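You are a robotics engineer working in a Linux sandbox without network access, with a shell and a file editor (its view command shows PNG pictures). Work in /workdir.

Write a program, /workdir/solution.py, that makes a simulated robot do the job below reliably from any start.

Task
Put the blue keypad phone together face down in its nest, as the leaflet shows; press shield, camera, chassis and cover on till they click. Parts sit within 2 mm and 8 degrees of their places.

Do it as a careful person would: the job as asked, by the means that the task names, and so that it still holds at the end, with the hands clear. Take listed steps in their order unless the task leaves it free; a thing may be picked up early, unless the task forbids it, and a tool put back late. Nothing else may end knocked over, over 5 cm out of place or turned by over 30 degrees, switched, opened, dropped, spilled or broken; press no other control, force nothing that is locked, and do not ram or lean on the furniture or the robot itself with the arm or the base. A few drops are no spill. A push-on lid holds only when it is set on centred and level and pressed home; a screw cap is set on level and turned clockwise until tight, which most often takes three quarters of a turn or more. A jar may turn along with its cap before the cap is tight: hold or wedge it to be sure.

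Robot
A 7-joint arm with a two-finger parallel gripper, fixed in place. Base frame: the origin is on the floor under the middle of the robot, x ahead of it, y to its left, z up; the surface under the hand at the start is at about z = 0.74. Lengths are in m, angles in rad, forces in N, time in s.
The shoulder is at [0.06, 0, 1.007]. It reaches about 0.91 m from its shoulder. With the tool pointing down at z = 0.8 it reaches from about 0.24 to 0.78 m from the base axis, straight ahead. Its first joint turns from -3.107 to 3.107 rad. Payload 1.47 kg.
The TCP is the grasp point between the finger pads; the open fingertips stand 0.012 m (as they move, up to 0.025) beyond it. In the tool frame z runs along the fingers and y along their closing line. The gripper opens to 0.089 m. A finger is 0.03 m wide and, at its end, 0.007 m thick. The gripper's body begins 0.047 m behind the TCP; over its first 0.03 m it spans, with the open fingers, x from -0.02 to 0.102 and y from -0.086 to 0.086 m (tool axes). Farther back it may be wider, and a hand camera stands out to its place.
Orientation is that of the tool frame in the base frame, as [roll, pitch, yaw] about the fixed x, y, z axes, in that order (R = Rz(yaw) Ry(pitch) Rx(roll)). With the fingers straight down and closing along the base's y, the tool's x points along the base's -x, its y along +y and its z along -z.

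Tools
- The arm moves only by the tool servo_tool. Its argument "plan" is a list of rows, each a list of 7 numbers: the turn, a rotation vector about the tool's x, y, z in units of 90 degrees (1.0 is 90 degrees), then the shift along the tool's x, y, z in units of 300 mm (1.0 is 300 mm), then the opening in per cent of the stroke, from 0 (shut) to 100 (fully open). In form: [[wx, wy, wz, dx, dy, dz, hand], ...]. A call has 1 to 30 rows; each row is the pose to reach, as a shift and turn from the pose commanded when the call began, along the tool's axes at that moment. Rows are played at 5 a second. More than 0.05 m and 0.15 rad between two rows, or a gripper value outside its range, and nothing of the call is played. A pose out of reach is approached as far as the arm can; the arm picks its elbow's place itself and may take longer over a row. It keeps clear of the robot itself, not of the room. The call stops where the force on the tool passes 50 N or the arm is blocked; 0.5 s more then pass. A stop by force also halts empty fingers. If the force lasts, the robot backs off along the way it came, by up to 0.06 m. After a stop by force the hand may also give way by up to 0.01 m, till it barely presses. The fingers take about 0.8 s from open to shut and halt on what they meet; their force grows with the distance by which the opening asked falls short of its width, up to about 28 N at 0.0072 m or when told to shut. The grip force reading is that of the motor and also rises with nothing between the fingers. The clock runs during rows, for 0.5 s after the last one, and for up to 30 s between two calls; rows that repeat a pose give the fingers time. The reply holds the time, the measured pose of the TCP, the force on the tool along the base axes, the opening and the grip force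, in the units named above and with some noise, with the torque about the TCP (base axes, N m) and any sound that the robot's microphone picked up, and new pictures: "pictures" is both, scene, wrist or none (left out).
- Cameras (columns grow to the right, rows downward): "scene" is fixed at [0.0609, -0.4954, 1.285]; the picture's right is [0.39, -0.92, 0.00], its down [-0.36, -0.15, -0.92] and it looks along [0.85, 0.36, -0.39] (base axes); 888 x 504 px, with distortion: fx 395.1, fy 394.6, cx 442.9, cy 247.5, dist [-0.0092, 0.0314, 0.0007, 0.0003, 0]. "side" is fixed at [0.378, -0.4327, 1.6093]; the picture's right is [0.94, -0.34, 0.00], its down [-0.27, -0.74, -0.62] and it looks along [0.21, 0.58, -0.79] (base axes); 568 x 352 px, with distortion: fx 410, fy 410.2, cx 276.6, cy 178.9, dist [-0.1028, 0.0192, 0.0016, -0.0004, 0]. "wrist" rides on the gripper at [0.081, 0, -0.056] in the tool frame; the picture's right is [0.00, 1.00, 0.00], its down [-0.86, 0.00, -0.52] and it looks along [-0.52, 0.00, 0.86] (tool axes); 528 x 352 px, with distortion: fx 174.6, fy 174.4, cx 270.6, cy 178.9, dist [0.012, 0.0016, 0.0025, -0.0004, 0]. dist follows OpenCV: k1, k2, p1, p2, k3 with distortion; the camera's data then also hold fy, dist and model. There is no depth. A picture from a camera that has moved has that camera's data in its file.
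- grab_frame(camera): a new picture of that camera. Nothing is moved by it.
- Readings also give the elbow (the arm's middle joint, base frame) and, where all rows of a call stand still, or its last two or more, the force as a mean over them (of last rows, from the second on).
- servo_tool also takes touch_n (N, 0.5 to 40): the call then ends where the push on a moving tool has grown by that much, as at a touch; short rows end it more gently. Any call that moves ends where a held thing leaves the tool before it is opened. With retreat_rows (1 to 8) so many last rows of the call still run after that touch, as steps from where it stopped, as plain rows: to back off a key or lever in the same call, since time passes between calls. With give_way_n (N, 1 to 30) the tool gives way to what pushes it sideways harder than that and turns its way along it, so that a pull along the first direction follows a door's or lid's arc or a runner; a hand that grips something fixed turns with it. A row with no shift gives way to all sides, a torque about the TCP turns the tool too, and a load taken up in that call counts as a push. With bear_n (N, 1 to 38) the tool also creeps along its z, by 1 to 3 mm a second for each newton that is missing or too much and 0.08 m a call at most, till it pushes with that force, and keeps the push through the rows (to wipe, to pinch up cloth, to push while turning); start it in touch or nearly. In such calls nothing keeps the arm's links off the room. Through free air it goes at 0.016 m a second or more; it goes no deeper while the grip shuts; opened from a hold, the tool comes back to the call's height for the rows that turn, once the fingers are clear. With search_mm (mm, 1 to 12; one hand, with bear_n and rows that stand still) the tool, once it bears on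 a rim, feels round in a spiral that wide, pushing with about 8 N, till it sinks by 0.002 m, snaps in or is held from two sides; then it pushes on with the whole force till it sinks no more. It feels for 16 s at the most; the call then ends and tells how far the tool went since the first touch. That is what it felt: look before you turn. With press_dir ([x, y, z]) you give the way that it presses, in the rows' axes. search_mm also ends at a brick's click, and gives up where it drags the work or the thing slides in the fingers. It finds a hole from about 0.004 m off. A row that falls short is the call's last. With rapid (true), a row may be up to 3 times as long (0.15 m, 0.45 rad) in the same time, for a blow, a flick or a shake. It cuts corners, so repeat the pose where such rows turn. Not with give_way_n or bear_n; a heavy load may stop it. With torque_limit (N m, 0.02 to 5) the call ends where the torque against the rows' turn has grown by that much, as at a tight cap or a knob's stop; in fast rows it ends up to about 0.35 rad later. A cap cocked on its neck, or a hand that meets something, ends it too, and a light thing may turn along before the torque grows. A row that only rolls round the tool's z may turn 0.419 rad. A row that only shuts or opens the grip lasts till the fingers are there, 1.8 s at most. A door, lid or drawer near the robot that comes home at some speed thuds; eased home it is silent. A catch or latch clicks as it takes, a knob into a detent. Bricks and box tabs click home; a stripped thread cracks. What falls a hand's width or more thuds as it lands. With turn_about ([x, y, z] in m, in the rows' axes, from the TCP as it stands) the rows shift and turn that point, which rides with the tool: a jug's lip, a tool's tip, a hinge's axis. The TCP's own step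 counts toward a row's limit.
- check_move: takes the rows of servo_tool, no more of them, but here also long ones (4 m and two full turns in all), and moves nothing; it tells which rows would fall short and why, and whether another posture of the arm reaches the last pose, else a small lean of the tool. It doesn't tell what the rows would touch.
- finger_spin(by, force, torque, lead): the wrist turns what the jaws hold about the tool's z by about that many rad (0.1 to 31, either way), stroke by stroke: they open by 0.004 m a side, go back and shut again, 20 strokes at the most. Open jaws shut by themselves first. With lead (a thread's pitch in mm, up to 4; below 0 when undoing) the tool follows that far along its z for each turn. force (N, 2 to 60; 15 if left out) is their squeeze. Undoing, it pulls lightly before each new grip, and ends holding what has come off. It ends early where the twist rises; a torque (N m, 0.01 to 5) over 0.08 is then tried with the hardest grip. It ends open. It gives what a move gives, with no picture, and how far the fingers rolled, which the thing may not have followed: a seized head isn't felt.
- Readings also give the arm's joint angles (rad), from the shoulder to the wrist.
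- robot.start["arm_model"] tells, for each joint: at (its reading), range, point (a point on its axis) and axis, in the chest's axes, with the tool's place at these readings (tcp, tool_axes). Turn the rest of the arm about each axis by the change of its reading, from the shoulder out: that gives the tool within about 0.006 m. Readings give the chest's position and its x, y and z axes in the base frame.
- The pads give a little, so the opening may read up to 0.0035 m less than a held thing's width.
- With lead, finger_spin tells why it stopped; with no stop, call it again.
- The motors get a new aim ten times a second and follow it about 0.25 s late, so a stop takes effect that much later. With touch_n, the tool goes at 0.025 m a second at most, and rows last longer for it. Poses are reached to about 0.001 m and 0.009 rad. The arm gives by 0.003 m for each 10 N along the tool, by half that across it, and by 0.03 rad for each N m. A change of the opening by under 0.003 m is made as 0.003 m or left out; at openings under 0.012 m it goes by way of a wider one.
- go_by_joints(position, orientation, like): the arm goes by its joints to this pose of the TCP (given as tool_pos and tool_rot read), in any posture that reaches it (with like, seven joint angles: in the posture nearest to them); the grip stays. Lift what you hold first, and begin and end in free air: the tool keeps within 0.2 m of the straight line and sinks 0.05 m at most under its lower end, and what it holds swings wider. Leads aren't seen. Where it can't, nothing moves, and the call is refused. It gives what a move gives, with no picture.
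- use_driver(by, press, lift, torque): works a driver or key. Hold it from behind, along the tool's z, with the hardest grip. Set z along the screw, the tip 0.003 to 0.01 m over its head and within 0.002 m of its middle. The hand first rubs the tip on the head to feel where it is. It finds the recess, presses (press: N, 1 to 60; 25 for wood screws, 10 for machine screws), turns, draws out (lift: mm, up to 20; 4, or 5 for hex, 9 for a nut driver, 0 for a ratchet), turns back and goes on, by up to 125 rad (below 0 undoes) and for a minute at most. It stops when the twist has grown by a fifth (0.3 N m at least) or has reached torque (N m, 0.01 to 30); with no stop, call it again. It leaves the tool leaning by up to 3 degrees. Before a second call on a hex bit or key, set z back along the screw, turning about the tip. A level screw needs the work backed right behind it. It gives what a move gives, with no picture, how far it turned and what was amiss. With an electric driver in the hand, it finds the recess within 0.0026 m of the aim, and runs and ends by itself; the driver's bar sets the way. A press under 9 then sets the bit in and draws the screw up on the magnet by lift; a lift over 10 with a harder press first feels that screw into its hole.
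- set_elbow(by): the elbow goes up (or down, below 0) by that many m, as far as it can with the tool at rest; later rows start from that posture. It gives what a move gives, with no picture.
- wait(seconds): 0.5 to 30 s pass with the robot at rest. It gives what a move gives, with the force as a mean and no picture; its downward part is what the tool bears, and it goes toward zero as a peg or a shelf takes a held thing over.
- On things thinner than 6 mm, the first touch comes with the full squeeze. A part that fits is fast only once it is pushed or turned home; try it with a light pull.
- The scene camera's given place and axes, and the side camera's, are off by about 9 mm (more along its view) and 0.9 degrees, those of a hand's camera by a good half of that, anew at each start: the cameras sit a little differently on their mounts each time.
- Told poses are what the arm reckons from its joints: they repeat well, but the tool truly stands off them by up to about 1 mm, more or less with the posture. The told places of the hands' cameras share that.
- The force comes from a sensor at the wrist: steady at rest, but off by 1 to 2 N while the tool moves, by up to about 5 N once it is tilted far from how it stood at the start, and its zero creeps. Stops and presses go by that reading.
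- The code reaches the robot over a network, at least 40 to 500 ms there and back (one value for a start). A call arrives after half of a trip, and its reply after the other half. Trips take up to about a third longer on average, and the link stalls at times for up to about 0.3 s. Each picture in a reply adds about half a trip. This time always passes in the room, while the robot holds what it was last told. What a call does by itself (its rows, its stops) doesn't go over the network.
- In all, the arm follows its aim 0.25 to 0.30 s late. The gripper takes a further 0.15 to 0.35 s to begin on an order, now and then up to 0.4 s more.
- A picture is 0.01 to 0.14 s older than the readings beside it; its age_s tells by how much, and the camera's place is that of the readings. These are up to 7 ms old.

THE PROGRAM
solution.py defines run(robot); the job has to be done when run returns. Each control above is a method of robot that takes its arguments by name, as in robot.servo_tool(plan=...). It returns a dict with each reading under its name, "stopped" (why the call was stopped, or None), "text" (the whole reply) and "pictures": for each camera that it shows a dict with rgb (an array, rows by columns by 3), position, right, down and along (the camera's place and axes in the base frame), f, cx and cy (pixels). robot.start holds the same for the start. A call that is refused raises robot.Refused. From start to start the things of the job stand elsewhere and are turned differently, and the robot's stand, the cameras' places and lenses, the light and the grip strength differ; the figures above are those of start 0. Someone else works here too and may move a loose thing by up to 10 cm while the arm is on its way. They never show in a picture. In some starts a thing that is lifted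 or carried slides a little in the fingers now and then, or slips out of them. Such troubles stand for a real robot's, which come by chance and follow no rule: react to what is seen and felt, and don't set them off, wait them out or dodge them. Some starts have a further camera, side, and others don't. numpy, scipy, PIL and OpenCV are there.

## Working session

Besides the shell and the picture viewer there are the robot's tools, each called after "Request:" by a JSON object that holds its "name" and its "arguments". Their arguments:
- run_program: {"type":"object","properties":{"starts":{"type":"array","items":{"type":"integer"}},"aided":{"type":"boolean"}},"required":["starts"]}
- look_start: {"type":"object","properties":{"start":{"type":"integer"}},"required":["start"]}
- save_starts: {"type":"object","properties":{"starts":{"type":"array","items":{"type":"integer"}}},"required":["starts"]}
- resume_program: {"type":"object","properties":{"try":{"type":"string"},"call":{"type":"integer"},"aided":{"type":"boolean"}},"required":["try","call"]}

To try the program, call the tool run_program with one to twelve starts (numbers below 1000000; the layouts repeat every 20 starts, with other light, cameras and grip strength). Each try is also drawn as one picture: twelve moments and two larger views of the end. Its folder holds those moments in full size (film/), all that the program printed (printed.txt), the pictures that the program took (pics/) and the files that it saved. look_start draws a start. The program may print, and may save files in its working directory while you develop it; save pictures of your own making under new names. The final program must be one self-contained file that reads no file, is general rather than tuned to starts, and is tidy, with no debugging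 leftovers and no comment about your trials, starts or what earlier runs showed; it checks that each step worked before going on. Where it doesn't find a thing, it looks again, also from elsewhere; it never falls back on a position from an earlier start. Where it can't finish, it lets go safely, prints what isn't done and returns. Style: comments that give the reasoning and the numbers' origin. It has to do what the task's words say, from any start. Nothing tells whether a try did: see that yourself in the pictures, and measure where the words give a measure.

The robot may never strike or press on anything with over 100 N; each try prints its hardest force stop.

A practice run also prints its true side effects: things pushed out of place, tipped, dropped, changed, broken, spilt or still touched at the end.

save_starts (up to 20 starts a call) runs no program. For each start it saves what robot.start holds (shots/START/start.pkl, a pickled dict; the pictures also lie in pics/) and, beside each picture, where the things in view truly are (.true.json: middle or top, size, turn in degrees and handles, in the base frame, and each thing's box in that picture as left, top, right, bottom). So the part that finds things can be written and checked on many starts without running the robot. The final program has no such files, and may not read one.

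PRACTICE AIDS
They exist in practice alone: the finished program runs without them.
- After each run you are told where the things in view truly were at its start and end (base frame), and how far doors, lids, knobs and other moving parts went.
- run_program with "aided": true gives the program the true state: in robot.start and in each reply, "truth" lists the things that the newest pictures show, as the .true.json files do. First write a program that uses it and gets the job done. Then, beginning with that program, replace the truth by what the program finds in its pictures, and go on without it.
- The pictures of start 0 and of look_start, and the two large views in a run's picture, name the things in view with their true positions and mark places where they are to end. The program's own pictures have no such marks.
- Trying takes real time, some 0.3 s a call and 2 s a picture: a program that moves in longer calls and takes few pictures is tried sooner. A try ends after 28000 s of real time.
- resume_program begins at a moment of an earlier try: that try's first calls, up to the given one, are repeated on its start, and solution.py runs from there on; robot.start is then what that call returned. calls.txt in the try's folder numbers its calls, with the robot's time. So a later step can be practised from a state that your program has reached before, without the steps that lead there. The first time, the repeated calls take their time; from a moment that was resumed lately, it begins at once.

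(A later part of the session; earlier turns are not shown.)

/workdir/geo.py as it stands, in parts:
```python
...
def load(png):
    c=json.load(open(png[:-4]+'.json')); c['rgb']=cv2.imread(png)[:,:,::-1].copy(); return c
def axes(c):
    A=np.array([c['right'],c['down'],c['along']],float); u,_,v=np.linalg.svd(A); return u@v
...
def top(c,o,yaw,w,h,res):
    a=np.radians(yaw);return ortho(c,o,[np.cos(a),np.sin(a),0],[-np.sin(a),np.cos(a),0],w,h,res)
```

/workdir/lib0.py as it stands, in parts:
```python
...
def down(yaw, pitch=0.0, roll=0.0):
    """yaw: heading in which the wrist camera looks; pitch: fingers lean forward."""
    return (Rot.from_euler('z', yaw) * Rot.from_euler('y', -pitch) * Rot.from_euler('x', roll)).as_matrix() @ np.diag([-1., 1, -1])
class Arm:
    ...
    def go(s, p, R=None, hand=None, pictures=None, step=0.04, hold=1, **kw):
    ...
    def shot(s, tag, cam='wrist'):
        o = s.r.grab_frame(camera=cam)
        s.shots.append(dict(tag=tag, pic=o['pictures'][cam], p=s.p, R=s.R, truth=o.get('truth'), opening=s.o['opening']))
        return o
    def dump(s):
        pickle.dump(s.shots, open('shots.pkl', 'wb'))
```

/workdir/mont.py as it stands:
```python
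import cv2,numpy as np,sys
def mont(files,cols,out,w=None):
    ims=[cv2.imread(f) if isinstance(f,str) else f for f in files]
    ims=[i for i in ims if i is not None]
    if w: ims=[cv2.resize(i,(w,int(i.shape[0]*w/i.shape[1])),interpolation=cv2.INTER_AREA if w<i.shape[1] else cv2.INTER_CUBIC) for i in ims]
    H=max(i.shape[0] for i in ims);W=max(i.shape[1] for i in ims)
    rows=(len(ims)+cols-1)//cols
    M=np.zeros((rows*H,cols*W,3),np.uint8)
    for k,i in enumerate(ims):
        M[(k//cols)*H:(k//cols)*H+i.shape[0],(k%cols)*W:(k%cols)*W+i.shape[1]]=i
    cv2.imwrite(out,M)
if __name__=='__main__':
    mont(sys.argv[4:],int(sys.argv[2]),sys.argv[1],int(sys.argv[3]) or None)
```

View /workdir/v/a.png

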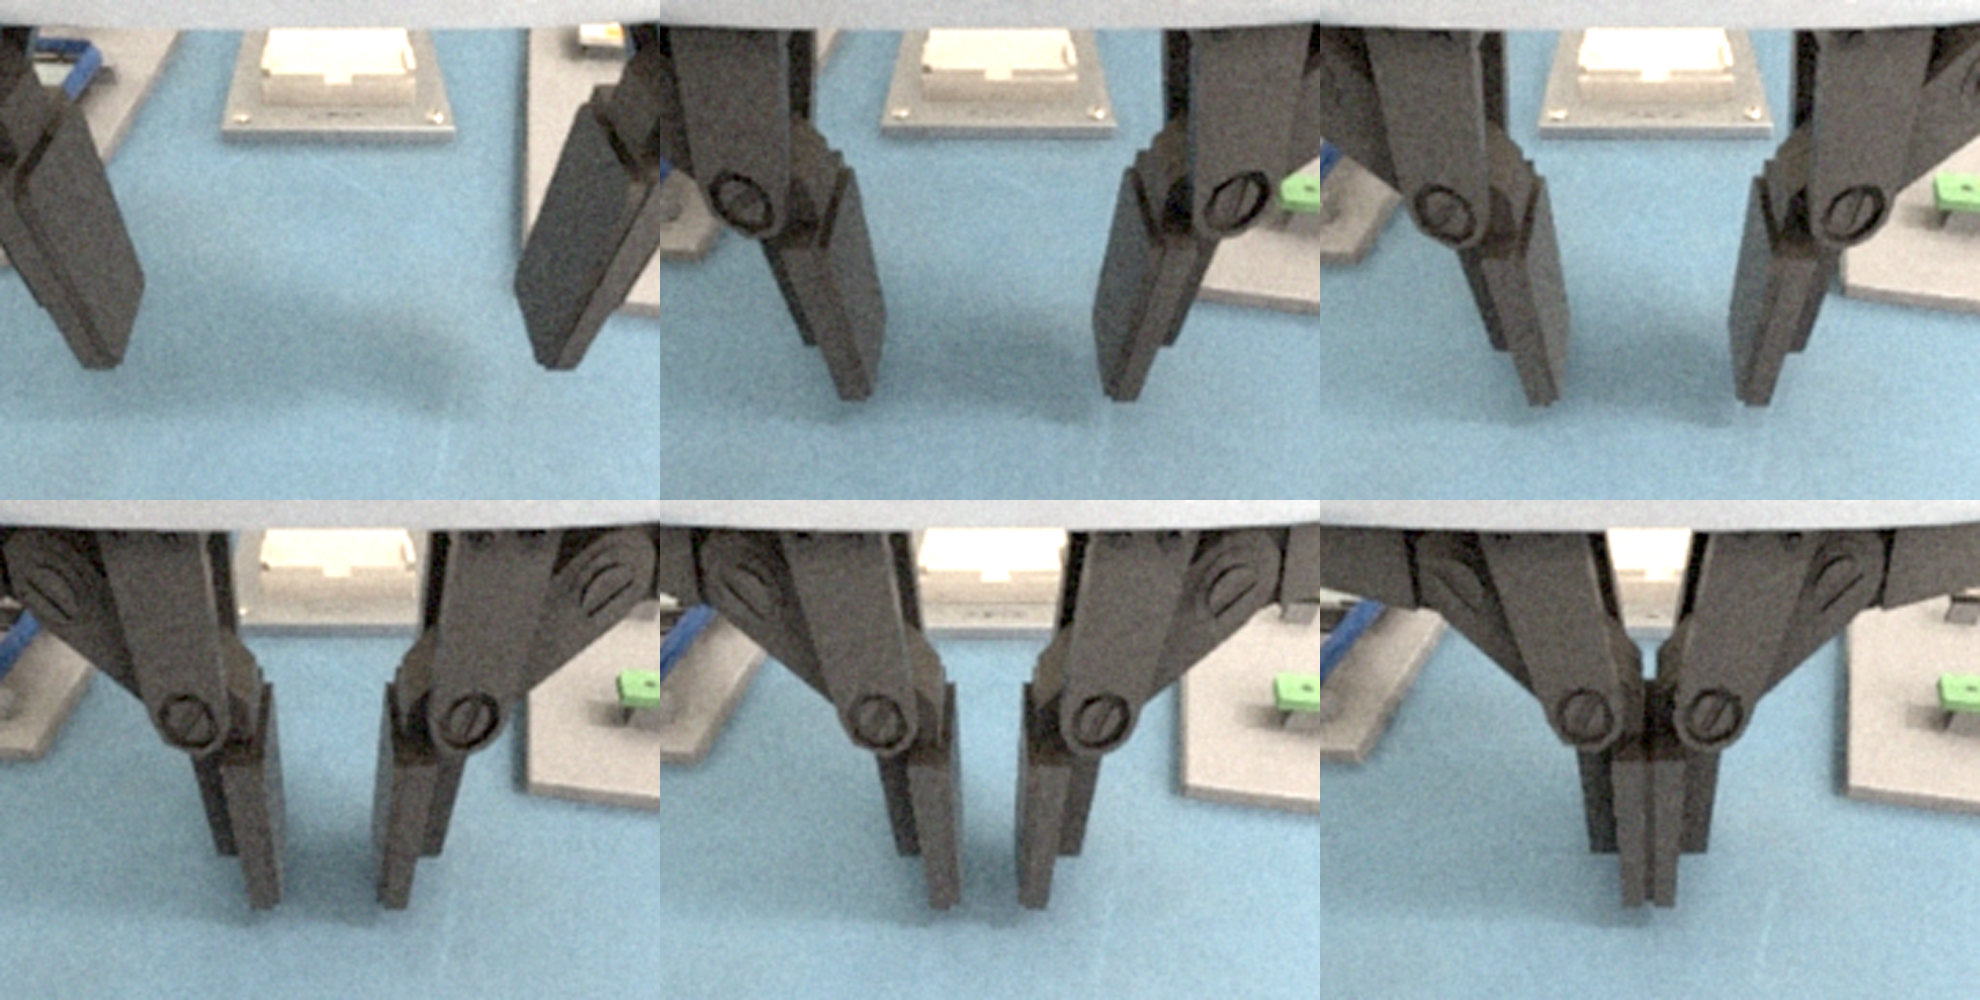

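Request:
{"name": "run_program", "arguments": {"starts": [8]}}

```text
start 8: the program ran to its end; ended at 94 s after 90 calls; force stops 0; side effects: none; picture: runs/006_start8/film.png
truly, at the start (base frame, m): blue front shell middle [0.545, 0.129, 0.756], turned -95.0 degrees; white number pad middle [0.615, -0.21, 0.755], turned -102.0 degrees; green menu pad middle [0.483, -0.11, 0.755], turned -102.0 degrees; long green board middle [0.559, 0.305, 0.754], turned -95.0 degrees; small screen module middle [0.631, -0.137, 0.754], turned -102.0 degrees; black earpiece middle [0.555, -0.123, 0.754], turned -102.0 degrees; white torch module middle [0.533, -0.226, 0.755], turned -102.0 degrees; coin motor middle [0.522, -0.277, 0.755], turned -102.0 degrees; ringer speaker middle [0.468, -0.184, 0.755], turned -102.0 degrees; yellow sim card middle [0.453, -0.254, 0.753], turned -102.0 degrees; small grey battery middle [0.678, 0.127, 0.756], turned -95.0 degrees; steel board shield middle [0.599, -0.286, 0.755], turned -102.0 degrees; square camera middle [0.544, -0.175, 0.755], turned -102.0 degrees; rear chassis middle [0.552, 0.217, 0.757], turned -95.0 degrees; blue battery cover middle [0.689, 0.256, 0.756], turned -5.0 degrees; module rest middle [0.544, -0.2, 0.746], turned -102.0 degrees
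truly, at the end (base frame, m): blue front shell middle [0.545, 0.129, 0.756], turned -95.0 degrees; white number pad middle [0.615, -0.21, 0.755], turned -102.0 degrees; green menu pad middle [0.483, -0.11, 0.755], turned -102.0 degrees; long green board middle [0.559, 0.305, 0.754], turned -95.0 degrees; small screen module middle [0.631, -0.137, 0.754], turned -102.0 degrees; black earpiece middle [0.555, -0.123, 0.754], turned -102.0 degrees; white torch module middle [0.533, -0.226, 0.755], turned -102.0 degrees; coin motor middle [0.522, -0.277, 0.755], turned -102.0 degrees; ringer speaker middle [0.468, -0.184, 0.755], turned -102.0 degrees; yellow sim card middle [0.453, -0.254, 0.753], turned -102.0 degrees; small grey battery middle [0.678, 0.127, 0.756], turned -95.0 degrees; steel board shield middle [0.599, -0.286, 0.755], turned -102.0 degrees; square camera middle [0.544, -0.175, 0.755], turned -102.0 degrees; rear chassis middle [0.552, 0.217, 0.757], turned -95.0 degrees; blue battery cover middle [0.689, 0.256, 0.756], turned -5.0 degrees; housing rest middle [0.607, 0.213, 0.746], turned -95.0 degrees
[-2.48, -0.956, 2.37, 1.272, 0.667, 1.175, 2.695] [0.289, 0.132, 1.1449] [0.7051, 0.1178, 0.8202] time: 91.5
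tool_pos: [0.7051, 0.1178, 0.8202]
tool_rot: [-3.142, -0.005, -2.841]
contact_force: [0.5, -0.1, -0.2]
moment: [-0.01, 0.06, -0.01]
opening: 0.0888
grip_force: 0.0
joint angles: [-2.48, -0.
[-2.791, -0.812, 2.89, 1.306, 0.211, 1.054, 2.911] [0.2969, 0.0731, 1.1719] [0.7046, 0.1173, 0.82] time: 92.8
tool_pos: [0.7046, 0.1173, 0.82]
tool_rot: [3.14, -0.003, -2.843]
contact_force: [-0.1, -0.2, 0.3]
moment: [0.01, -0.01, -0.01]
opening: 0.0888
grip_force: 0.2
joint angles: [-2.791, -0.812
[-2.791, -0.813, 2.887, 1.304, 0.213, 1.056, 2.911] [0.2969, 0.0731, 1.1719] [0.7048, 0.1175, 0.82] time: 93.7
tool_pos: [0.7048, 0.1175, 0.82]
tool_rot: [3.14, -0.005, -2.843]
contact_force: [-0.1, 0.0, 0.2]
moment: [-0.01, -0.01, 0.0]
opening: 0.0888
grip_force: 0.0
joint angles: [-2.791, -0.813,
```

```bash
cd /workdir; python3 - <<'E'
import numpy as np,glob
A=np.load(sorted(glob.glob('runs/*'))[-1]+'/steps.npy')
np.set_printoptions(linewidth=200,suppress=True,precision=1)
J=(A[:,9:]-A[0,9:])*1000
for r,j in list(zip(A,J))[:60]: print(' '.join('%4.1f'%x for x in r[:3]),'|',' '.join('%4.1f'%x for x in r[3:6]),'|',' '.join('%2.0f'%x for x in r[6:9]),'|',' '.join('%3.0f'%x for x in j))
print(A[46:,3:9].mean(0),A[46:,3:9].std(0).round(2).tolist())
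E
```

```text
 0.2  0.0  0.0 |  0.1  0.0 -0.1 | -2  5  1 |   0   0   0   0   0   0   0
 0.2  0.0  0.0 | -0.1  0.0 -0.1 | -2  5  1 |   0   0   0   0   0   0   0
 0.2  0.0  0.0 | -0.3  0.0 -0.1 | -2  5  1 |   0   0   0   0   0   0   0
 0.2  0.0  0.0 | -0.5  0.0 -0.1 | -2  5  1 |   0   0   0   0   0   0   0
 0.2  0.0  0.0 |  0.2  0.4 -0.2 | -2  5  1 |  -1  -2   0  -7   0   0   1
 0.2  0.0  0.0 |  0.4 -0.6 -0.3 | -2  5  1 |  -5  -3   2  -9   2   2   1
 0.2  0.0  0.0 |  0.2 -0.6 -0.3 | -2  5  1 |  -5  -3   2  -9   0   2   1
 0.2  0.0  0.0 |  0.0 -0.6 -0.3 | -2  5  1 |  -5  -3   2  -9   2   2   1
 0.2  0.0  0.0 | -0.2 -0.6 -0.3 | -2  5  1 |  -5  -3   2  -9   2   2   1
 0.2  0.0  0.0 |  0.6  0.0 -0.3 | -2  5  1 |  -8  -5   2 -16   2   3   3
 0.2  0.0  0.0 |  0.4  0.0 -0.2 | -2  5  1 |  -8  -5   2 -14   2   2   3
 0.2  0.0  0.0 |  0.2  0.0 -0.2 | -2  5  1 |  -8  -5   2 -14   2   2   3
 0.0  0.2  0.0 |  0.2 -0.2 -0.2 | -2  5  1 |  -8  -5   2 -14   2   2   3
 0.0  0.2  0.0 |  0.2 -0.4 -0.2 | -2  5  1 |  -8  -5   2 -14   2   2   3
 0.0  0.2  0.0 |  0.2 -0.6 -0.2 | -2  5  1 |  -8  -5   2 -14   2   2   3
 0.0  0.2  0.0 |  0.2 -0.8 -0.2 | -2  5  1 |  -8  -5   2 -14   2   2   3
 0.0  0.2  0.0 |  1.1 -0.3 -0.4 | -2  5  1 | -10  -7   4 -21   2   3   7
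 0.0  0.2  0.0 |  1.1 -0.6 -0.3 | -2  5  1 | -10  -7   4 -21   2   3   7
 0.0  0.2  0.0 |  0.5 -0.1 -0.3 | -2  5  1 |  -8  -5   2 -18   2   3   7
 0.0  0.2  0.0 |  0.5 -0.3 -0.3 | -2  5  1 |  -8  -5   2 -18   2   3   7
 0.0  0.2  0.0 |  0.5 -0.5 -0.3 | -2  5  1 |  -8  -5   2 -18   2   3   7
 0.0  0.2  0.0 |  0.5 -0.7 -0.3 | -2  5  1 |  -8  -5   2 -18   2   3   7
 0.0  0.2  0.0 |  0.5 -0.9 -0.3 | -2  5  1 |  -8  -5   2 -18   2   3   7
 0.0  0.2  0.0 |  1.0 -0.2 -0.3 | -2  5  1 | -10  -7   4 -25   2   5  10
 0.0  0.0 -0.2 |  1.0 -0.2  0.0 | -2  5  1 | -10  -7   4 -25   2   5  10
 0.0  0.0 -0.2 |  1.0 -0.2  0.2 | -2  5  1 | -10  -7   4 -25   2   5  10
 0.0  0.0 -0.2 |  1.0 -0.2  0.4 | -2  5  1 | -10  -7   4 -25   2   5  10
 0.0  0.0 -0.2 |  1.0 -0.2  0.6 | -2  5  1 | -10  -7   4 -25   2   5  10
 0.0  0.0 -0.2 |  1.2 -0.3 -0.3 | -2  5  1 | -10  -9   4 -25   2   3   8
 0.0  0.0 -0.2 |  1.2 -0.3  0.1 | -2  5  1 | -10  -9   4 -25   2   3   8
 0.0  0.0 -0.2 |  1.2 -0.3  0.3 | -2  5  1 | -10  -9   4 -25   2   3   8
 0.0  0.0 -0.2 |  1.2 -0.3  0.5 | -2  5  1 | -10  -9   4 -25   2   3   8
 0.0  0.0 -0.2 |  1.2 -0.3  0.7 | -2  5  1 | -10  -9   4 -25   2   3   8
 0.0  0.0 -0.2 |  1.4 -0.2 -0.4 | -2  5  1 | -10 -10   6 -23   4   2   8
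 0.0  0.0 -0.2 |  1.4 -0.2  0.0 | -2  5  1 | -10 -10   6 -23   4   2   8
 0.0  0.0 -0.2 |  1.4 -0.2  0.1 | -2  5  1 | -10 -10   6 -23   4   2   8
 0.0  0.0  3.0 |  1.3 -0.5  0.2 | -2  3  1 | -10  -7   2 -25   0   7  10
 0.0  0.0 -3.0 |  1.2 -0.4 -0.1 | -2  5  1 | -10 -10   6 -23   4   2   8
 0.0  0.0  3.0 |  1.1 -0.3  0.6 | -2  3  1 | -10  -5   0 -25   2   7   8
 0.0  0.0 -3.0 |  1.1 -0.5  0.3 | -2  5  1 | -10 -10   4 -23   4   3   8
 0.0  0.0  3.0 |  0.9 -0.2  0.6 | -2  3  1 |  -8  -7   0 -25   2   7   8
 0.0  0.0 -3.0 |  0.7 -0.1  0.2 | -2  5  1 |  -8 -10   4 -21   5   2   8
 0.0  0.0  3.0 |  0.8 -0.0  0.2 | -2  3  1 |  -8  -7   0 -23   2   7   8
 0.0  0.0 -3.0 |  0.7 -0.1  0.2 | -2  5  1 |  -8 -10   2 -21   5   3   8
 0.0  0.0  3.0 |  0.8 -0.1  0.4 | -2  3  1 |  -7  -7  -1 -23   4   7   8
 0.0  0.0 -3.0 |  0.5 -0.1  0.4 | -2  5  1 |  -7 -10   2 -21   5   3   8
 0.5 -0.9 -1.8 |  0.8 -0.2  0.1 | -2  5  1 | -10 -14   4 -21   9   0   7
-1.9  1.3  1.7 |  0.6 -0.3  0.4 | -2  5  1 |  -1  -9   0 -11   7   2   5
 0.4  0.9  0.2 |  0.6  0.6  0.2 | -2  5  1 |  -1 -10   0 -16   7   2   8
 1.7  1.3 -2.0 |  0.5  0.3  0.1 | -2  5  1 |  -8 -16   4 -26   9   2  12
 1.4 -1.9  0.9 |  0.2  0.2  0.3 | -2  5  1 | -14 -16   4 -32   7   5  12
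-1.3  1.5  0.2 |  1.1 -0.4  0.0 | -2  5  1 | -10 -16   4 -30   9   3  12
-0.8 -0.3 -1.9 |  0.7 -0.2 -0.1 | -2  5  1 |  -7 -17   4 -21  11   0   8
-1.5  0.7  0.6 |  0.5 -0.1  0.3 | -2  5  1 |   2 -12   2 -11   9  -2   8
 0.5 -0.5  2.0 |  0.6 -0.3  0.5 | -2  3  1 |  -1 -10   0 -16   7   2   8
 1.9  0.7  0.6 |  0.4  0.1 -0.2 | -2  5  1 |  -7 -14   2 -28   7   5  13
 0.8 -0.4 -1.5 |  1.1  0.3  0.3 | -2  5  1 | -14 -17   4 -37   9   5  15
 0.9  0.1 -0.8 |  0.1 -0.0 -0.1 | -2  5  1 | -14 -19   4 -35  11   3  15
-0.1  1.6  1.7 |  0.2 -0.1  0.3 | -2  5  1 | -14 -17   4 -40   9   9  19
-0.6  0.3 -0.7 |  1.0 -0.4 -0.2 | -2  5  1 | -14 -19   4 -40   9   7  19
[ 0.9 -0.1  0.1 -1.6  4.6  1.4] [0.31, 0.32, 0.26, 0.0, 0.8, 0.0]
```

```bash
cd /workdir
python3 - <<'E'
from geo import *
from mont import mont
from scipy.spatial.transform import Rotation as Rot
ims=[]
for s in range(20):
    d=pickle.load(open(f'shots/{s}/start.pkl','rb'));c=d['pictures']['wrist'];R=Rot.from_euler('xyz',d['tool_rot']).as_matrix()
    if s<6: print(s,np.round(R.T@(c['position']-d['tool_pos'])*1000,1),np.round(axes(c)@R,4).ravel(),c['f'],c['cx'],c['cy'],c['dist'])
    ims.append(c['rgb'][:,:,::-1])
mont(ims,5,'v/a.png',400)
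E
```

```text
0 [ 80.6   0.9 -56.5] [-3.000e-04  1.000e+00 -7.000e-04 -8.562e-01 -6.000e-04 -5.166e-01
 -5.166e-01  4.000e-04  8.562e-01] 174.6 270.6 178.9 [ 0.012   0.0016  0.0025 -0.0004  0.    ]
1 [ 85.9   1.2 -65.1] [-4.000e-04  1.000e+00  1.000e-03 -8.560e-01  1.000e-04 -5.169e-01
 -5.169e-01 -1.000e-03  8.560e-01] 174.6 270.6 178.9 [ 0.012   0.0016  0.0025 -0.0004  0.    ]
2 [ 85.7   0.9 -64.9] [ 2.000e-04  1.000e+00 -4.000e-04 -8.551e-01 -0.000e+00 -5.185e-01
 -5.185e-01  4.000e-04  8.551e-01] 174.6 270.6 178.9 [ 0.012   0.0016  0.0025 -0.0004  0.    ]
3 [ 85.6   1.  -65. ] [-1.00e-03  1.00e+00 -7.00e-04 -8.56e-01 -1.20e-03 -5.17e-01 -5.17e-01
  1.00e-04  8.56e-01] 174.6 270.6 178.9 [ 0.012   0.0016  0.0025 -0.0004  0.    ]
4 [ 86.    0.9 -64.9] [ 6.000e-04  1.000e+00  6.000e-04 -8.555e-01  8.000e-04 -5.177e-01
 -5.177e-01 -2.000e-04  8.555e-01] 174.6 270.6 178.9 [ 0.012   0.0016  0.0025 -0.0004  0.    ]
5 [ 85.6   1.1 -65.1] [-2.400e-03  1.000e+00 -1.300e-03 -8.555e-01 -2.700e-03 -5.178e-01
 -5.178e-01 -2.000e-04  8.555e-01] 174.6 270.6 178.9 [ 0.012   0.0016  0.0025 -0.0004  0.    ]
```

View /workdir/v/a.png

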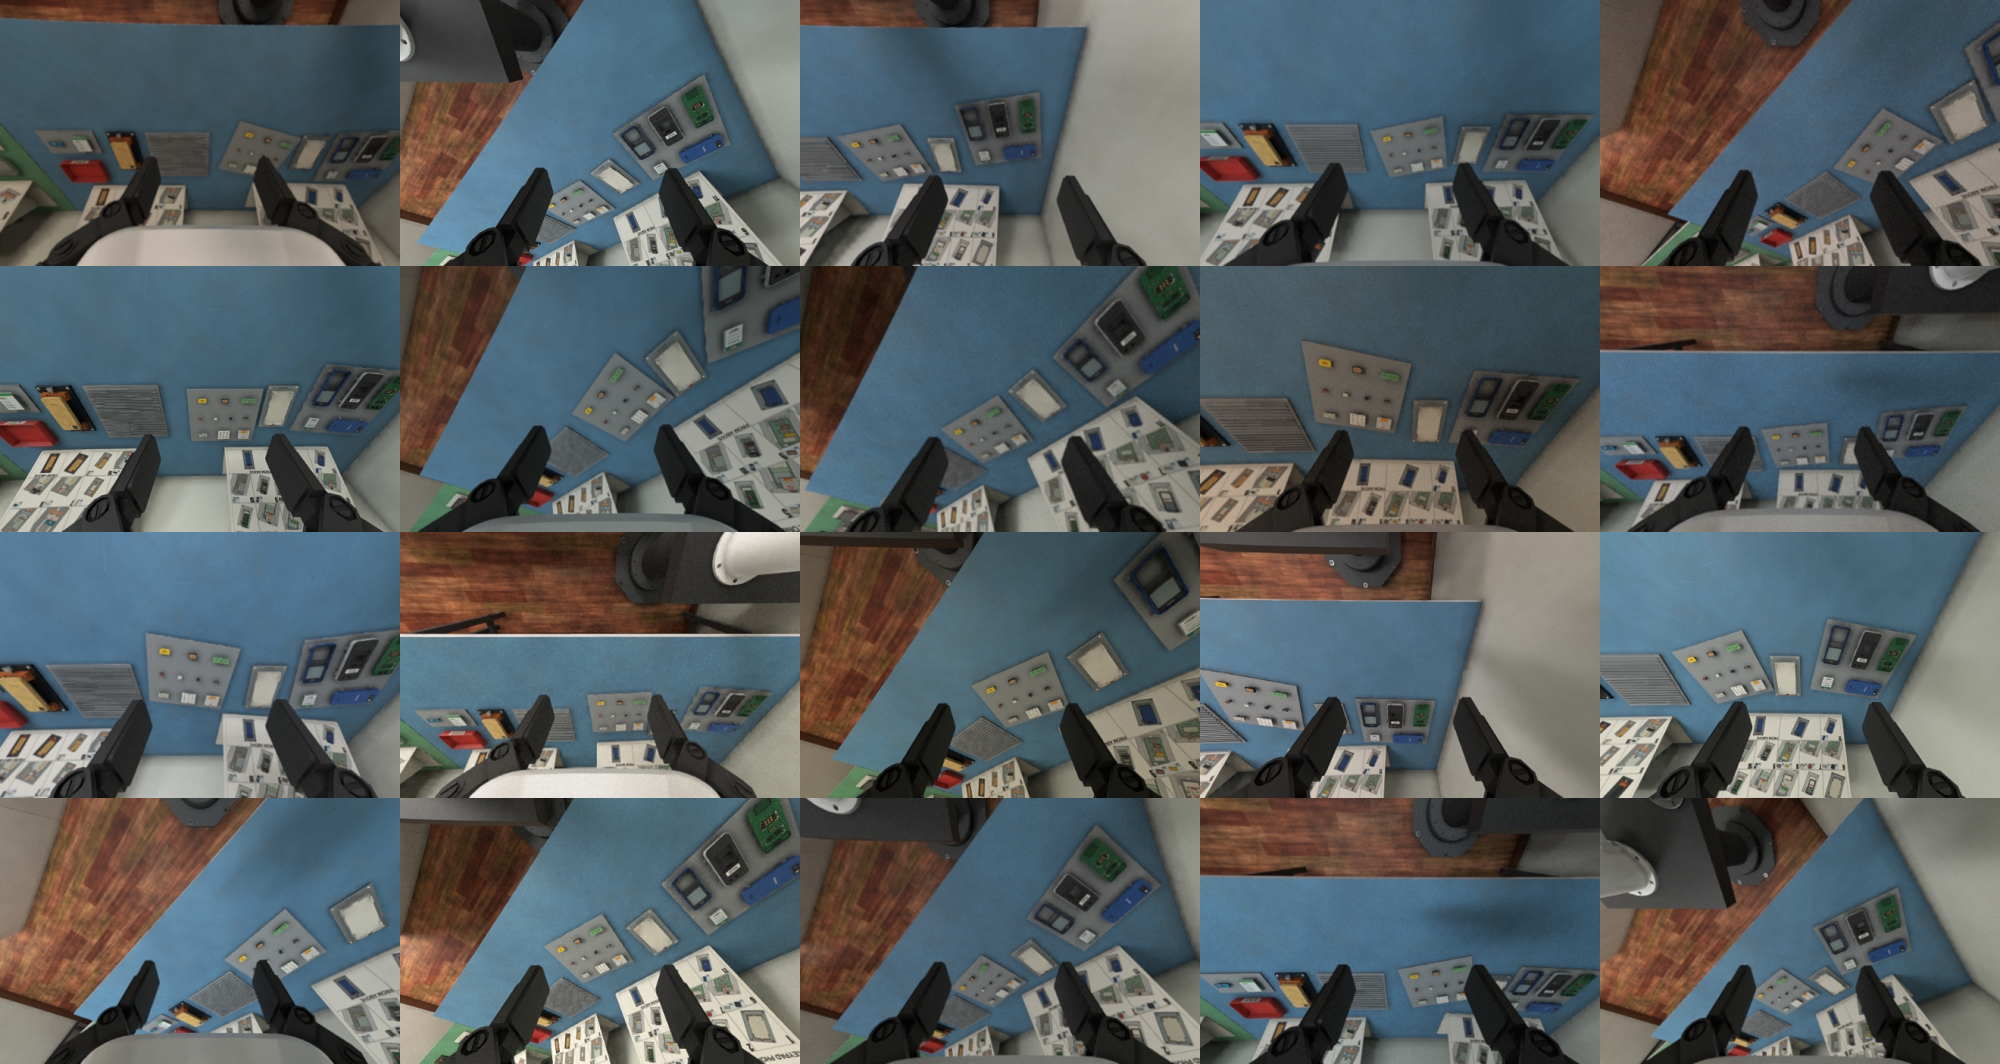

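```bash
cd /workdir; python3 - <<'E'
from geo import *
from scipy.spatial.transform import Rotation as Rot
for s in range(20):
    d=pickle.load(open(f'shots/{s}/start.pkl','rb'));c=d['pictures']['wrist'];R=Rot.from_euler('xyz',d['tool_rot']).as_matrix()
    print(s,np.round(R.T@(c['position']-d['tool_pos'])*1000,1),np.round(axes(c)[2]@R,3),c['f'],c['cx'],c['cy'],d['joint angles'])
E
cat lib0.py > solution.py; cat >> solution.py <<'E'

CAM=np.array([0.086,0,-0.065])
def run(robot):
    a = Arm(robot)
    T={t['name']:t for t in robot.start['truth']}
    def view(tag,tgt,yaw,pit=0,roll=0,h=0.035,back=0.04):
        R=down(yaw,pit,roll); tgt=np.array(tgt,float)
        p=tgt+[0,0,h+0.045*abs(roll)]+back*np.array([np.cos(yaw),np.sin(yaw),0])
        o=a.go(p,R,hold=2); a.shot(tag); a.shots[-1]['q']=o['joint angles']
        if np.linalg.norm(p-a.p)>0.003: print(tag,'short',np.round(p-a.p,3))
    a.go((0.55,0,0.9),down(0))
    nest=[0.665,-0.04,0.755]
    view('over',nest,0,0,h=0.15,back=-0.02)
    for yaw,pit,roll,h,back in [(0,0,0,.035,.02),(0,0,0,.07,.02),(0.7,0,0,.04,.02),(1.4,0,0,.04,.03),(-0.7,0,0,.04,.02),(-1.4,0,0,.04,.03),(0,0.35,0,.06,0),(0,0,0.3,.05,.02),(0,0,-0.3,.05,.02)]:
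        view('nest',nest,yaw,pit,roll,h,back)
    for n in ['blue front shell','rear chassis','long green board','blue battery cover','small grey battery']:
        y0=np.radians(T['rear chassis']['yaw']+90)
        for yaw,back in [(0,0.0),(0,0.06),(-1.4,0.05),(1.4,0.05)]:
            if n in('long green board','blue battery cover') and yaw<0: continue
            view(n,T[n]['centre'],y0+yaw,h=0.03,back=back)
    a.go((0.6,0,0.85),down(0,0))
    y0=np.radians(T['white number pad']['yaw']+90)
    for yaw in (0,1.45):
      L=['small screen module','white number pad','steel board shield','coin motor','white torch module','square camera','black earpiece','green menu pad','ringer speaker','yellow sim card']
      for n in L[::-1] if yaw else L:
        view(n,T[n]['centre'],y0+yaw,h=0.022,back=0.06 if yaw else 0.03)
    n='white number pad'
    for yaw,pit,roll,h,back in [(0.7,0,0,.04,.03),(0,0,0,.08,.03),(0,0,0,.03,-.02),(-0.7,0,0,.04,.03),(-1.4,0,0,.04,.03),(0,0.35,0,.05,0),(0,-0.2,0,.04,0.02),(0,0,0.3,.04,.02),(0,0,-0.3,.04,.02)]:
        view(n,T[n]['centre'],y0+yaw,pit,roll,h,back)
    a.go(a.p+[0,0,0.03],down(0))
    for hand in (60,30,0):
        a.go((0.45,0,0.85),down(0),hand=hand,hold=5); a.shot('fingers')
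    a.dump()
E
python3 - <<'E'
from geo import *
d=pickle.load(open('/workdir/shots/11/start.pkl','rb'));c=d['pictures']['side']
im=top(c,[0.65,-0.04,0.755],-90,0.4,0.3,0.001)[:,:,::-1].copy();cv2.drawMarker(im,(200,150),(0,0,255));cv2.imwrite('/workdir/v/a.png',im)
E
```

```text
0 [ 80.6   0.9 -56.5] [-0.517  0.     0.856] 174.6 270.6 178.9 [-0.489, -0.079, -0.229, 1.82, -0.017, 1.398, 2.429]
1 [ 85.9   1.2 -65.1] [-0.517 -0.001  0.856] 174.6 270.6 178.9 [1.276, -0.044, 0.003, 1.944, 0.0, 1.241, -1.862]
2 [ 85.7   0.9 -64.9] [-0.519  0.     0.855] 174.6 270.6 178.9 [0.764, -0.037, 0.002, 1.751, 0.0, 1.429, -2.374]
3 [ 85.6   1.  -65. ] [-0.517  0.     0.856] 174.6 270.6 178.9 [-0.782, -0.269, 0.372, 2.026, 0.098, 1.368, 2.698]
4 [ 86.    0.9 -64.9] [-0.518 -0.     0.856] 174.6 270.6 178.9 [1.056, -0.552, -0.469, 2.327, -0.246, 1.323, -2.431]
5 [ 85.6   1.1 -65.1] [-0.518 -0.     0.856] 174.6 270.6 178.9 [-0.534, -0.089, 0.103, 1.881, 0.009, 1.349, 2.707]
6 [ 85.7   0.9 -65.1] [-0.517 -0.001  0.856] 174.6 270.6 178.9 [0.684, 0.028, 0.035, 1.81, 0.0, 1.302, -2.423]
7 [ 85.7   1.  -65.1] [-0.517 -0.     0.856] 174.6 270.6 178.9 [0.757, 0.035, 0.03, 1.81, -0.005, 1.297, -2.361]
8 [ 85.7   1.2 -65.2] [-0.517 -0.     0.856] 174.6 270.6 178.9 [-1.702, -0.88, 1.141, 2.161, 0.78, 1.482, 2.299]
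9 [ 85.7   1.  -65.1] [-0.517 -0.002  0.856] 174.6 270.6 178.9 [-0.932, -0.387, -0.033, 2.225, -0.014, 1.304, 2.182]
10 [ 85.7   1.  -65.1] [-0.517  0.001  0.856] 174.6 270.6 178.9 [-0.539, -0.082, 0.007, 2.016, 0.0, 1.208, 2.609]
11 [ 85.7   1.  -65. ] [-0.518  0.001  0.855] 174.6 270.6 178.9 [-1.098, -0.475, 0.012, 2.281, 0.009, 1.333, 2.053]
12 [ 85.7   0.9 -64.9] [-0.518  0.     0.856] 174.6 270.6 178.9 [0.84, -0.23, 0.016, 2.204, 0.002, 1.169, -2.288]
13 [ 85.6   0.6 -64.9] [-0.516  0.001  0.857] 174.6 270.6 178.9 [0.761, -0.433, 0.021, 2.375, 0.009, 1.199, -2.365]
14 [ 85.6   0.9 -65.2] [-0.516  0.001  0.856] 174.6 270.6 178.9 [1.583, -0.709, -1.03, 2.0, -0.592, 1.557, -2.45]
15 [ 83.6   0.8 -61.6] [-0.516 -0.     0.857] 174.6 270.6 178.9 [0.918, -0.353, -0.752, 2.168, -0.251, 1.246, -2.861]
16 [ 85.6   0.9 -64.8] [-0.516 -0.002  0.856] 174.6 270.6 178.9 [0.96, -0.157, 0.01, 1.955, 0.005, 1.342, -2.168]
17 [ 85.6   0.9 -64.8] [-0.517  0.001  0.856] 174.6 270.6 178.9 [0.993, -0.283, 0.002, 2.098, 0.003, 1.328, -2.142]
18 [ 85.6   1.2 -64.8] [-0.516 -0.001  0.857] 174.6 270.6 178.9 [-0.876, -0.44, 0.002, 2.377, 0.0, 1.204, 2.267]
19 [ 85.8   0.9 -65. ] [-0.518 -0.     0.855] 174.6 270.6 178.9 [1.408, -0.079, 0.042, 1.881, 0.003, 1.339, -1.691]
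```

View /workdir/v/a.png

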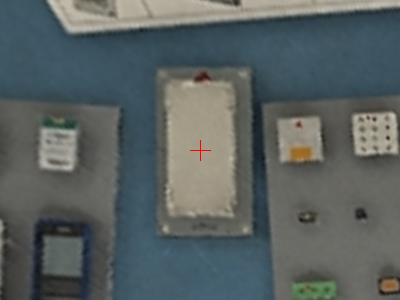

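```bash
cd /workdir
cat > lib0.py <<'E'
import numpy as np, cv2, pickle, json, time
from scipy.spatial.transform import Rotation as Rot

def rotm(rpy): return Rot.from_euler('xyz', rpy).as_matrix()
def hand(az, lean=0.0, roll=0.0):
    return (Rot.from_euler('z', az) * Rot.from_euler('y', -lean) * Rot.from_euler('x', roll)).as_matrix() @ np.diag([1., -1, -1])
class Arm:
    def __init__(s, robot):
        s.r = robot; s.take(robot.start); s.hand = 100.; s.shots = []
    def take(s, o):
        s.o = o; s.p = np.array(o['tool_pos'], float); s.R = rotm(o['tool_rot']); return o
    def rows(s, p, R, hand, step=0.04, astep=0.13):
        d = s.R.T @ (np.array(p) - s.p); w = Rot.from_matrix(s.R.T @ R).as_rotvec()
        n = int(max(1, np.ceil(np.linalg.norm(d) / step), np.ceil(np.linalg.norm(w) / astep)))
        return [list(w * k / n / (np.pi / 2)) + list(d * k / n / 0.3) + [hand] for k in range(1, n + 1)]
    def go(s, p, R=None, hand=None, pictures=None, step=0.04, hold=1, **kw):
        R = s.R if R is None else R
        if hand is not None: s.hand = hand
        while True:
            rows = s.rows(p, R, s.hand, step)
            if len(rows) + hold <= 30: break
            s.take(s.r.servo_tool(plan=rows[:25]))
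        rows += [rows[-1]] * hold
        if pictures: kw['pictures'] = pictures
        return s.take(s.r.servo_tool(plan=[[float(x) for x in r] for r in rows], **kw))
    def shot(s, tag, cam='wrist'):
        o = s.r.grab_frame(camera=cam)
        s.shots.append(dict(tag=tag, pic=o['pictures'][cam], p=s.p, R=s.R, truth=o.get('truth'), opening=s.o['opening'], q=s.o['joint angles']))
        return o
    def dump(s):
        pickle.dump(s.shots, open('shots.pkl', 'wb'))
E
cat lib0.py > solution.py; cat >> solution.py <<'E'

def run(robot):
    a = Arm(robot)
    T={t['name']:t for t in robot.start['truth']}
    def view(tag,tgt,yaw,pit=0,roll=0,h=0.035,back=0.04):
        R=hand(yaw,pit,roll); tgt=np.array(tgt,float)
        p=tgt+[0,0,h+0.045*abs(roll)]-back*np.array([np.cos(yaw),np.sin(yaw),0])
        o=a.go(p,R,hold=2); a.shot(tag)
        print(tag,o['joint angles'],o['stopped'] or '', np.round(p-a.p,3) if np.linalg.norm(p-a.p)>0.003 else '')
    o=a.take(robot.go_by_joints(position=[0.5,0,0.97],orientation=[np.pi,0,0],like=[0,0,0,1.9,0,1.3,0])); print(o['text'])
    nest=[0.631,-0.004,0.755]
    view('over',nest,0,0,h=0.2,back=0.06)
    for yaw,pit,roll,h,back in [(0,0,0,.035,.05),(0,0,0,.07,.02),(0.7,0,0,.04,.04),(1.5,0,0,.04,.04),(-0.7,0,0,.04,.04),(-1.5,0,0,.04,.04),(0,0.35,0,.04,0.02),(0,0,0.3,.04,.04),(0,0,-0.3,.04,.04)]:
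        view('nest',nest,yaw,pit,roll,h,back)
    for n in ['blue front shell','rear chassis','long green board','blue battery cover','small grey battery']:
        y0=np.radians(T['rear chassis']['yaw']+90)
        for yaw,back in [(0,0.01),(0,0.07),(-1.5,0.06),(1.5,0.05)]:
            if n in('long green board','blue battery cover') and yaw>0: continue
            view(n,T[n]['centre'],y0+yaw,h=0.025,back=back+(0.02 if n in ('blue battery cover','small grey battery') and back<0.02 else 0))
    a.go((0.55,0,0.85),hand(0,0))
    y0=np.radians(T['white number pad']['yaw']+90)
    for yaw in (0,-1.5):
      L=['small screen module','white number pad','steel board shield','coin motor','white torch module','square camera','black earpiece','green menu pad','ringer speaker','yellow sim card']
      for n in L[::-1] if yaw else L:
        view(n,T[n]['centre'],y0+yaw,h=0.022,back=0.025 if yaw else 0.07)
    n='white number pad'
    for yaw,pit,roll,h,back in [(-0.7,0,0,.04,.04),(0,0,0,.08,.04),(0,0,0,.03,.02),(0.7,0,0,.04,.04),(1.5,0,0,.04,.03),(0,0.35,0,.04,0.02),(0,-0.15,0,.05,0.07),(0,0,0.3,.04,.04),(0,0,-0.3,.04,.04)]:
        view(n,T[n]['centre'],y0+yaw,pit,roll,h,back)
    a.go(a.p+[0,0,0.03],hand(0))
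    for h in (100,60,30,0):
        a.go((0.45,0,0.85),hand(0),hand=h,hold=5); a.shot('fingers')
    a.dump()
E
```

```text
(no output)
```

Request:
{"name": "run_program", "arguments": {"starts": [14], "aided": true}}

```text
start 14: the program ran to its end; ended at 183 s after 125 calls; force stops 0; side effects: none; picture: runs/007_start14/film.png
truly, at the start (base frame, m): blue front shell middle [0.52, 0.151, 0.756], turned -100.0 degrees; white number pad middle [0.686, -0.174, 0.755], turned -74.0 degrees; green menu pad middle [0.523, -0.149, 0.755], turned -74.0 degrees; long green board middle [0.551, 0.324, 0.754], turned -100.0 degrees; small screen module middle [0.665, -0.102, 0.754], turned -74.0 degrees; black earpiece middle [0.592, -0.126, 0.754], turned -74.0 degrees; white torch module middle [0.622, -0.228, 0.755], turned -74.0 degrees; coin motor middle [0.636, -0.277, 0.755], turned -74.0 degrees; ringer speaker middle [0.544, -0.221, 0.755], turned -74.0 degrees; yellow sim card middle [0.564, -0.29, 0.753], turned -74.0 degrees; small grey battery middle [0.652, 0.136, 0.756], turned -100.0 degrees; steel board shield middle [0.708, -0.248, 0.755], turned -74.0 degrees; square camera middle [0.607, -0.177, 0.755], turned -74.0 degrees; rear chassis middle [0.535, 0.238, 0.757], turned -100.0 degrees; blue battery cover middle [0.675, 0.264, 0.756], turned -10.0 degrees; housing rest middle [0.59, 0.228, 0.746], turned -100.0 degrees
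truly, at the end (base frame, m): blue front shell middle [0.52, 0.151, 0.756], turned -100.0 degrees; white number pad middle [0.686, -0.174, 0.755], turned -74.0 degrees; green menu pad middle [0.523, -0.149, 0.755], turned -74.0 degrees; long green board middle [0.551, 0.324, 0.754], turned -100.0 degrees; small screen module middle [0.665, -0.102, 0.754], turned -74.0 degrees; black earpiece middle [0.592, -0.126, 0.754], turned -74.0 degrees; white torch module middle [0.622, -0.228, 0.755], turned -74.0 degrees; coin motor middle [0.636, -0.277, 0.755], turned -74.0 degrees; ringer speaker middle [0.544, -0.221, 0.755], turned -74.0 degrees; yellow sim card middle [0.564, -0.29, 0.753], turned -74.0 degrees; small grey battery middle [0.652, 0.136, 0.756], turned -100.0 degrees; steel board shield middle [0.708, -0.248, 0.755], turned -74.0 degrees; square camera middle [0.607, -0.177, 0.755], turned -74.0 degrees; rear chassis middle [0.535, 0.238, 0.757], turned -100.0 degrees; blue battery cover middle [0.675, 0.264, 0.756], turned -10.0 degrees; module rest middle [0.619, -0.199, 0.746], turned -74.0 degrees
, 1.075, 0.791]  [ 0.    -0.016 -0.007]
blue battery cover [0.265, 0.717, 0.25, 1.59, -0.209, 0.866, 0.764]  
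blue battery cover [0.508, 1.065, -0.056, 0.948, 0.061, 1.129, 2.131]  
small grey battery [0.051, 0.611, 0.22, 1.77, -0.183, 0.777, 0.539]  
small grey battery [0.058, 0.517, 0.234, 1.929, -0.171, 0.719, 0.567]  
small grey battery [0.372, 0.757, -0.072, 1.501, 0.068, 0.887, 1.946]  
small grey battery [-0.264, 0.686, 0.489, 1.721, -0.421, 0.838, -0.909]  
small screen module [-0.473, 0.555, 0.271, 1.894, -0.213, 0.724, -0.36]  
white number pad [-0.539, 0.658, 0.243, 1.705, -0.204, 0.806, -0.483]  
steel board shield [-0.614, 0.81, 0.246, 1.445, -0.225, 0.909, -0.583]  
coin motor [-0.735, 0.653, 0.243, 1.717, -0.209, 0.801, -0.674]  
white torch module [-0.702, 0.552, 0.257, 1.892, -0.204, 0.717, -0.607]  
square camera [-0.654, 0.461, 0.276, 2.04, -0.197, 0.67, -0.531]  
black earpiece [-0.602, 0.382, 0.297, 2.176, -0.192, 0.602, -0.447]  
green menu pad [-0.709, 0.23, 0.295, 2.395, -0.127, 0.531, -0.588]  
ringer speaker [-0.764, 0.361, 0.237, 2.196, -0.145, 0.6, -0.7]  
yellow sim card [-0.843, 0.504, 0.237, 1.97, -0.178, 0.688, -0.773]  
yellow sim card [-0.447, 0.565, -0.052, 1.852, 0.044, 0.724, 0.698]  
ringer speaker [-0.351, 0.431, -0.045, 2.068, 0.033, 0.641, 0.801]  
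green menu pad [-0.236, 0.326, -0.031, 2.232, 0.005, 0.588, 0.946]  
black earpiece [-0.215, 0.483, 0.023, 1.986, -0.014, 0.67, 1.04]  
square camera [-0.284, 0.552, 0.005, 1.869, 0.0, 0.719, 0.944]  
white torch module [-0.346, 0.644, -0.009, 1.707, 0.01, 0.798, 0.862]  
coin motor [-0.403, 0.733, -0.021, 1.552, 0.016, 0.852, 0.784]  
steel board shield [-0.325, 0.949, -0.019, 1.166, 0.016, 1.028, 0.88]  
white number pad [-0.227, 0.78, -0.016, 1.47, 0.016, 0.892, 0.974]  
small screen module [-0.122, 0.674, -0.01, 1.658, 0.01, 0.806, 1.082]  
white number pad [-0.386, 0.679, 0.154, 1.597, -0.126, 0.878, 0.23]  
white number pad [-0.522, 0.642, 0.279, 1.552, -0.206, 0.972, -0.461]  
white number pad [-0.485, 0.782, 0.258, 1.471, -0.222, 0.922, -0.442]  
white number pad [-0.606, 0.803, 0.377, 1.431, -0.33, 0.97, -1.122]  
white number pad [-0.632, 0.932, 0.501, 1.25, -0.454, 1.072, -1.868]  
white number pad [-0.689, 0.646, 0.398, 1.834, -0.038, 0.422, -0.646]  
white number pad [-0.456, 0.688, 0.195, 1.534, -0.236, 1.065, -0.445]  
white number pad [-0.597, 0.852, 0.318, 1.276, 0.003, 1.225, -0.642]  
white number pad [-0.284, 0.588, 0.049, 1.752, -0.45, 0.7, -0.188]
```

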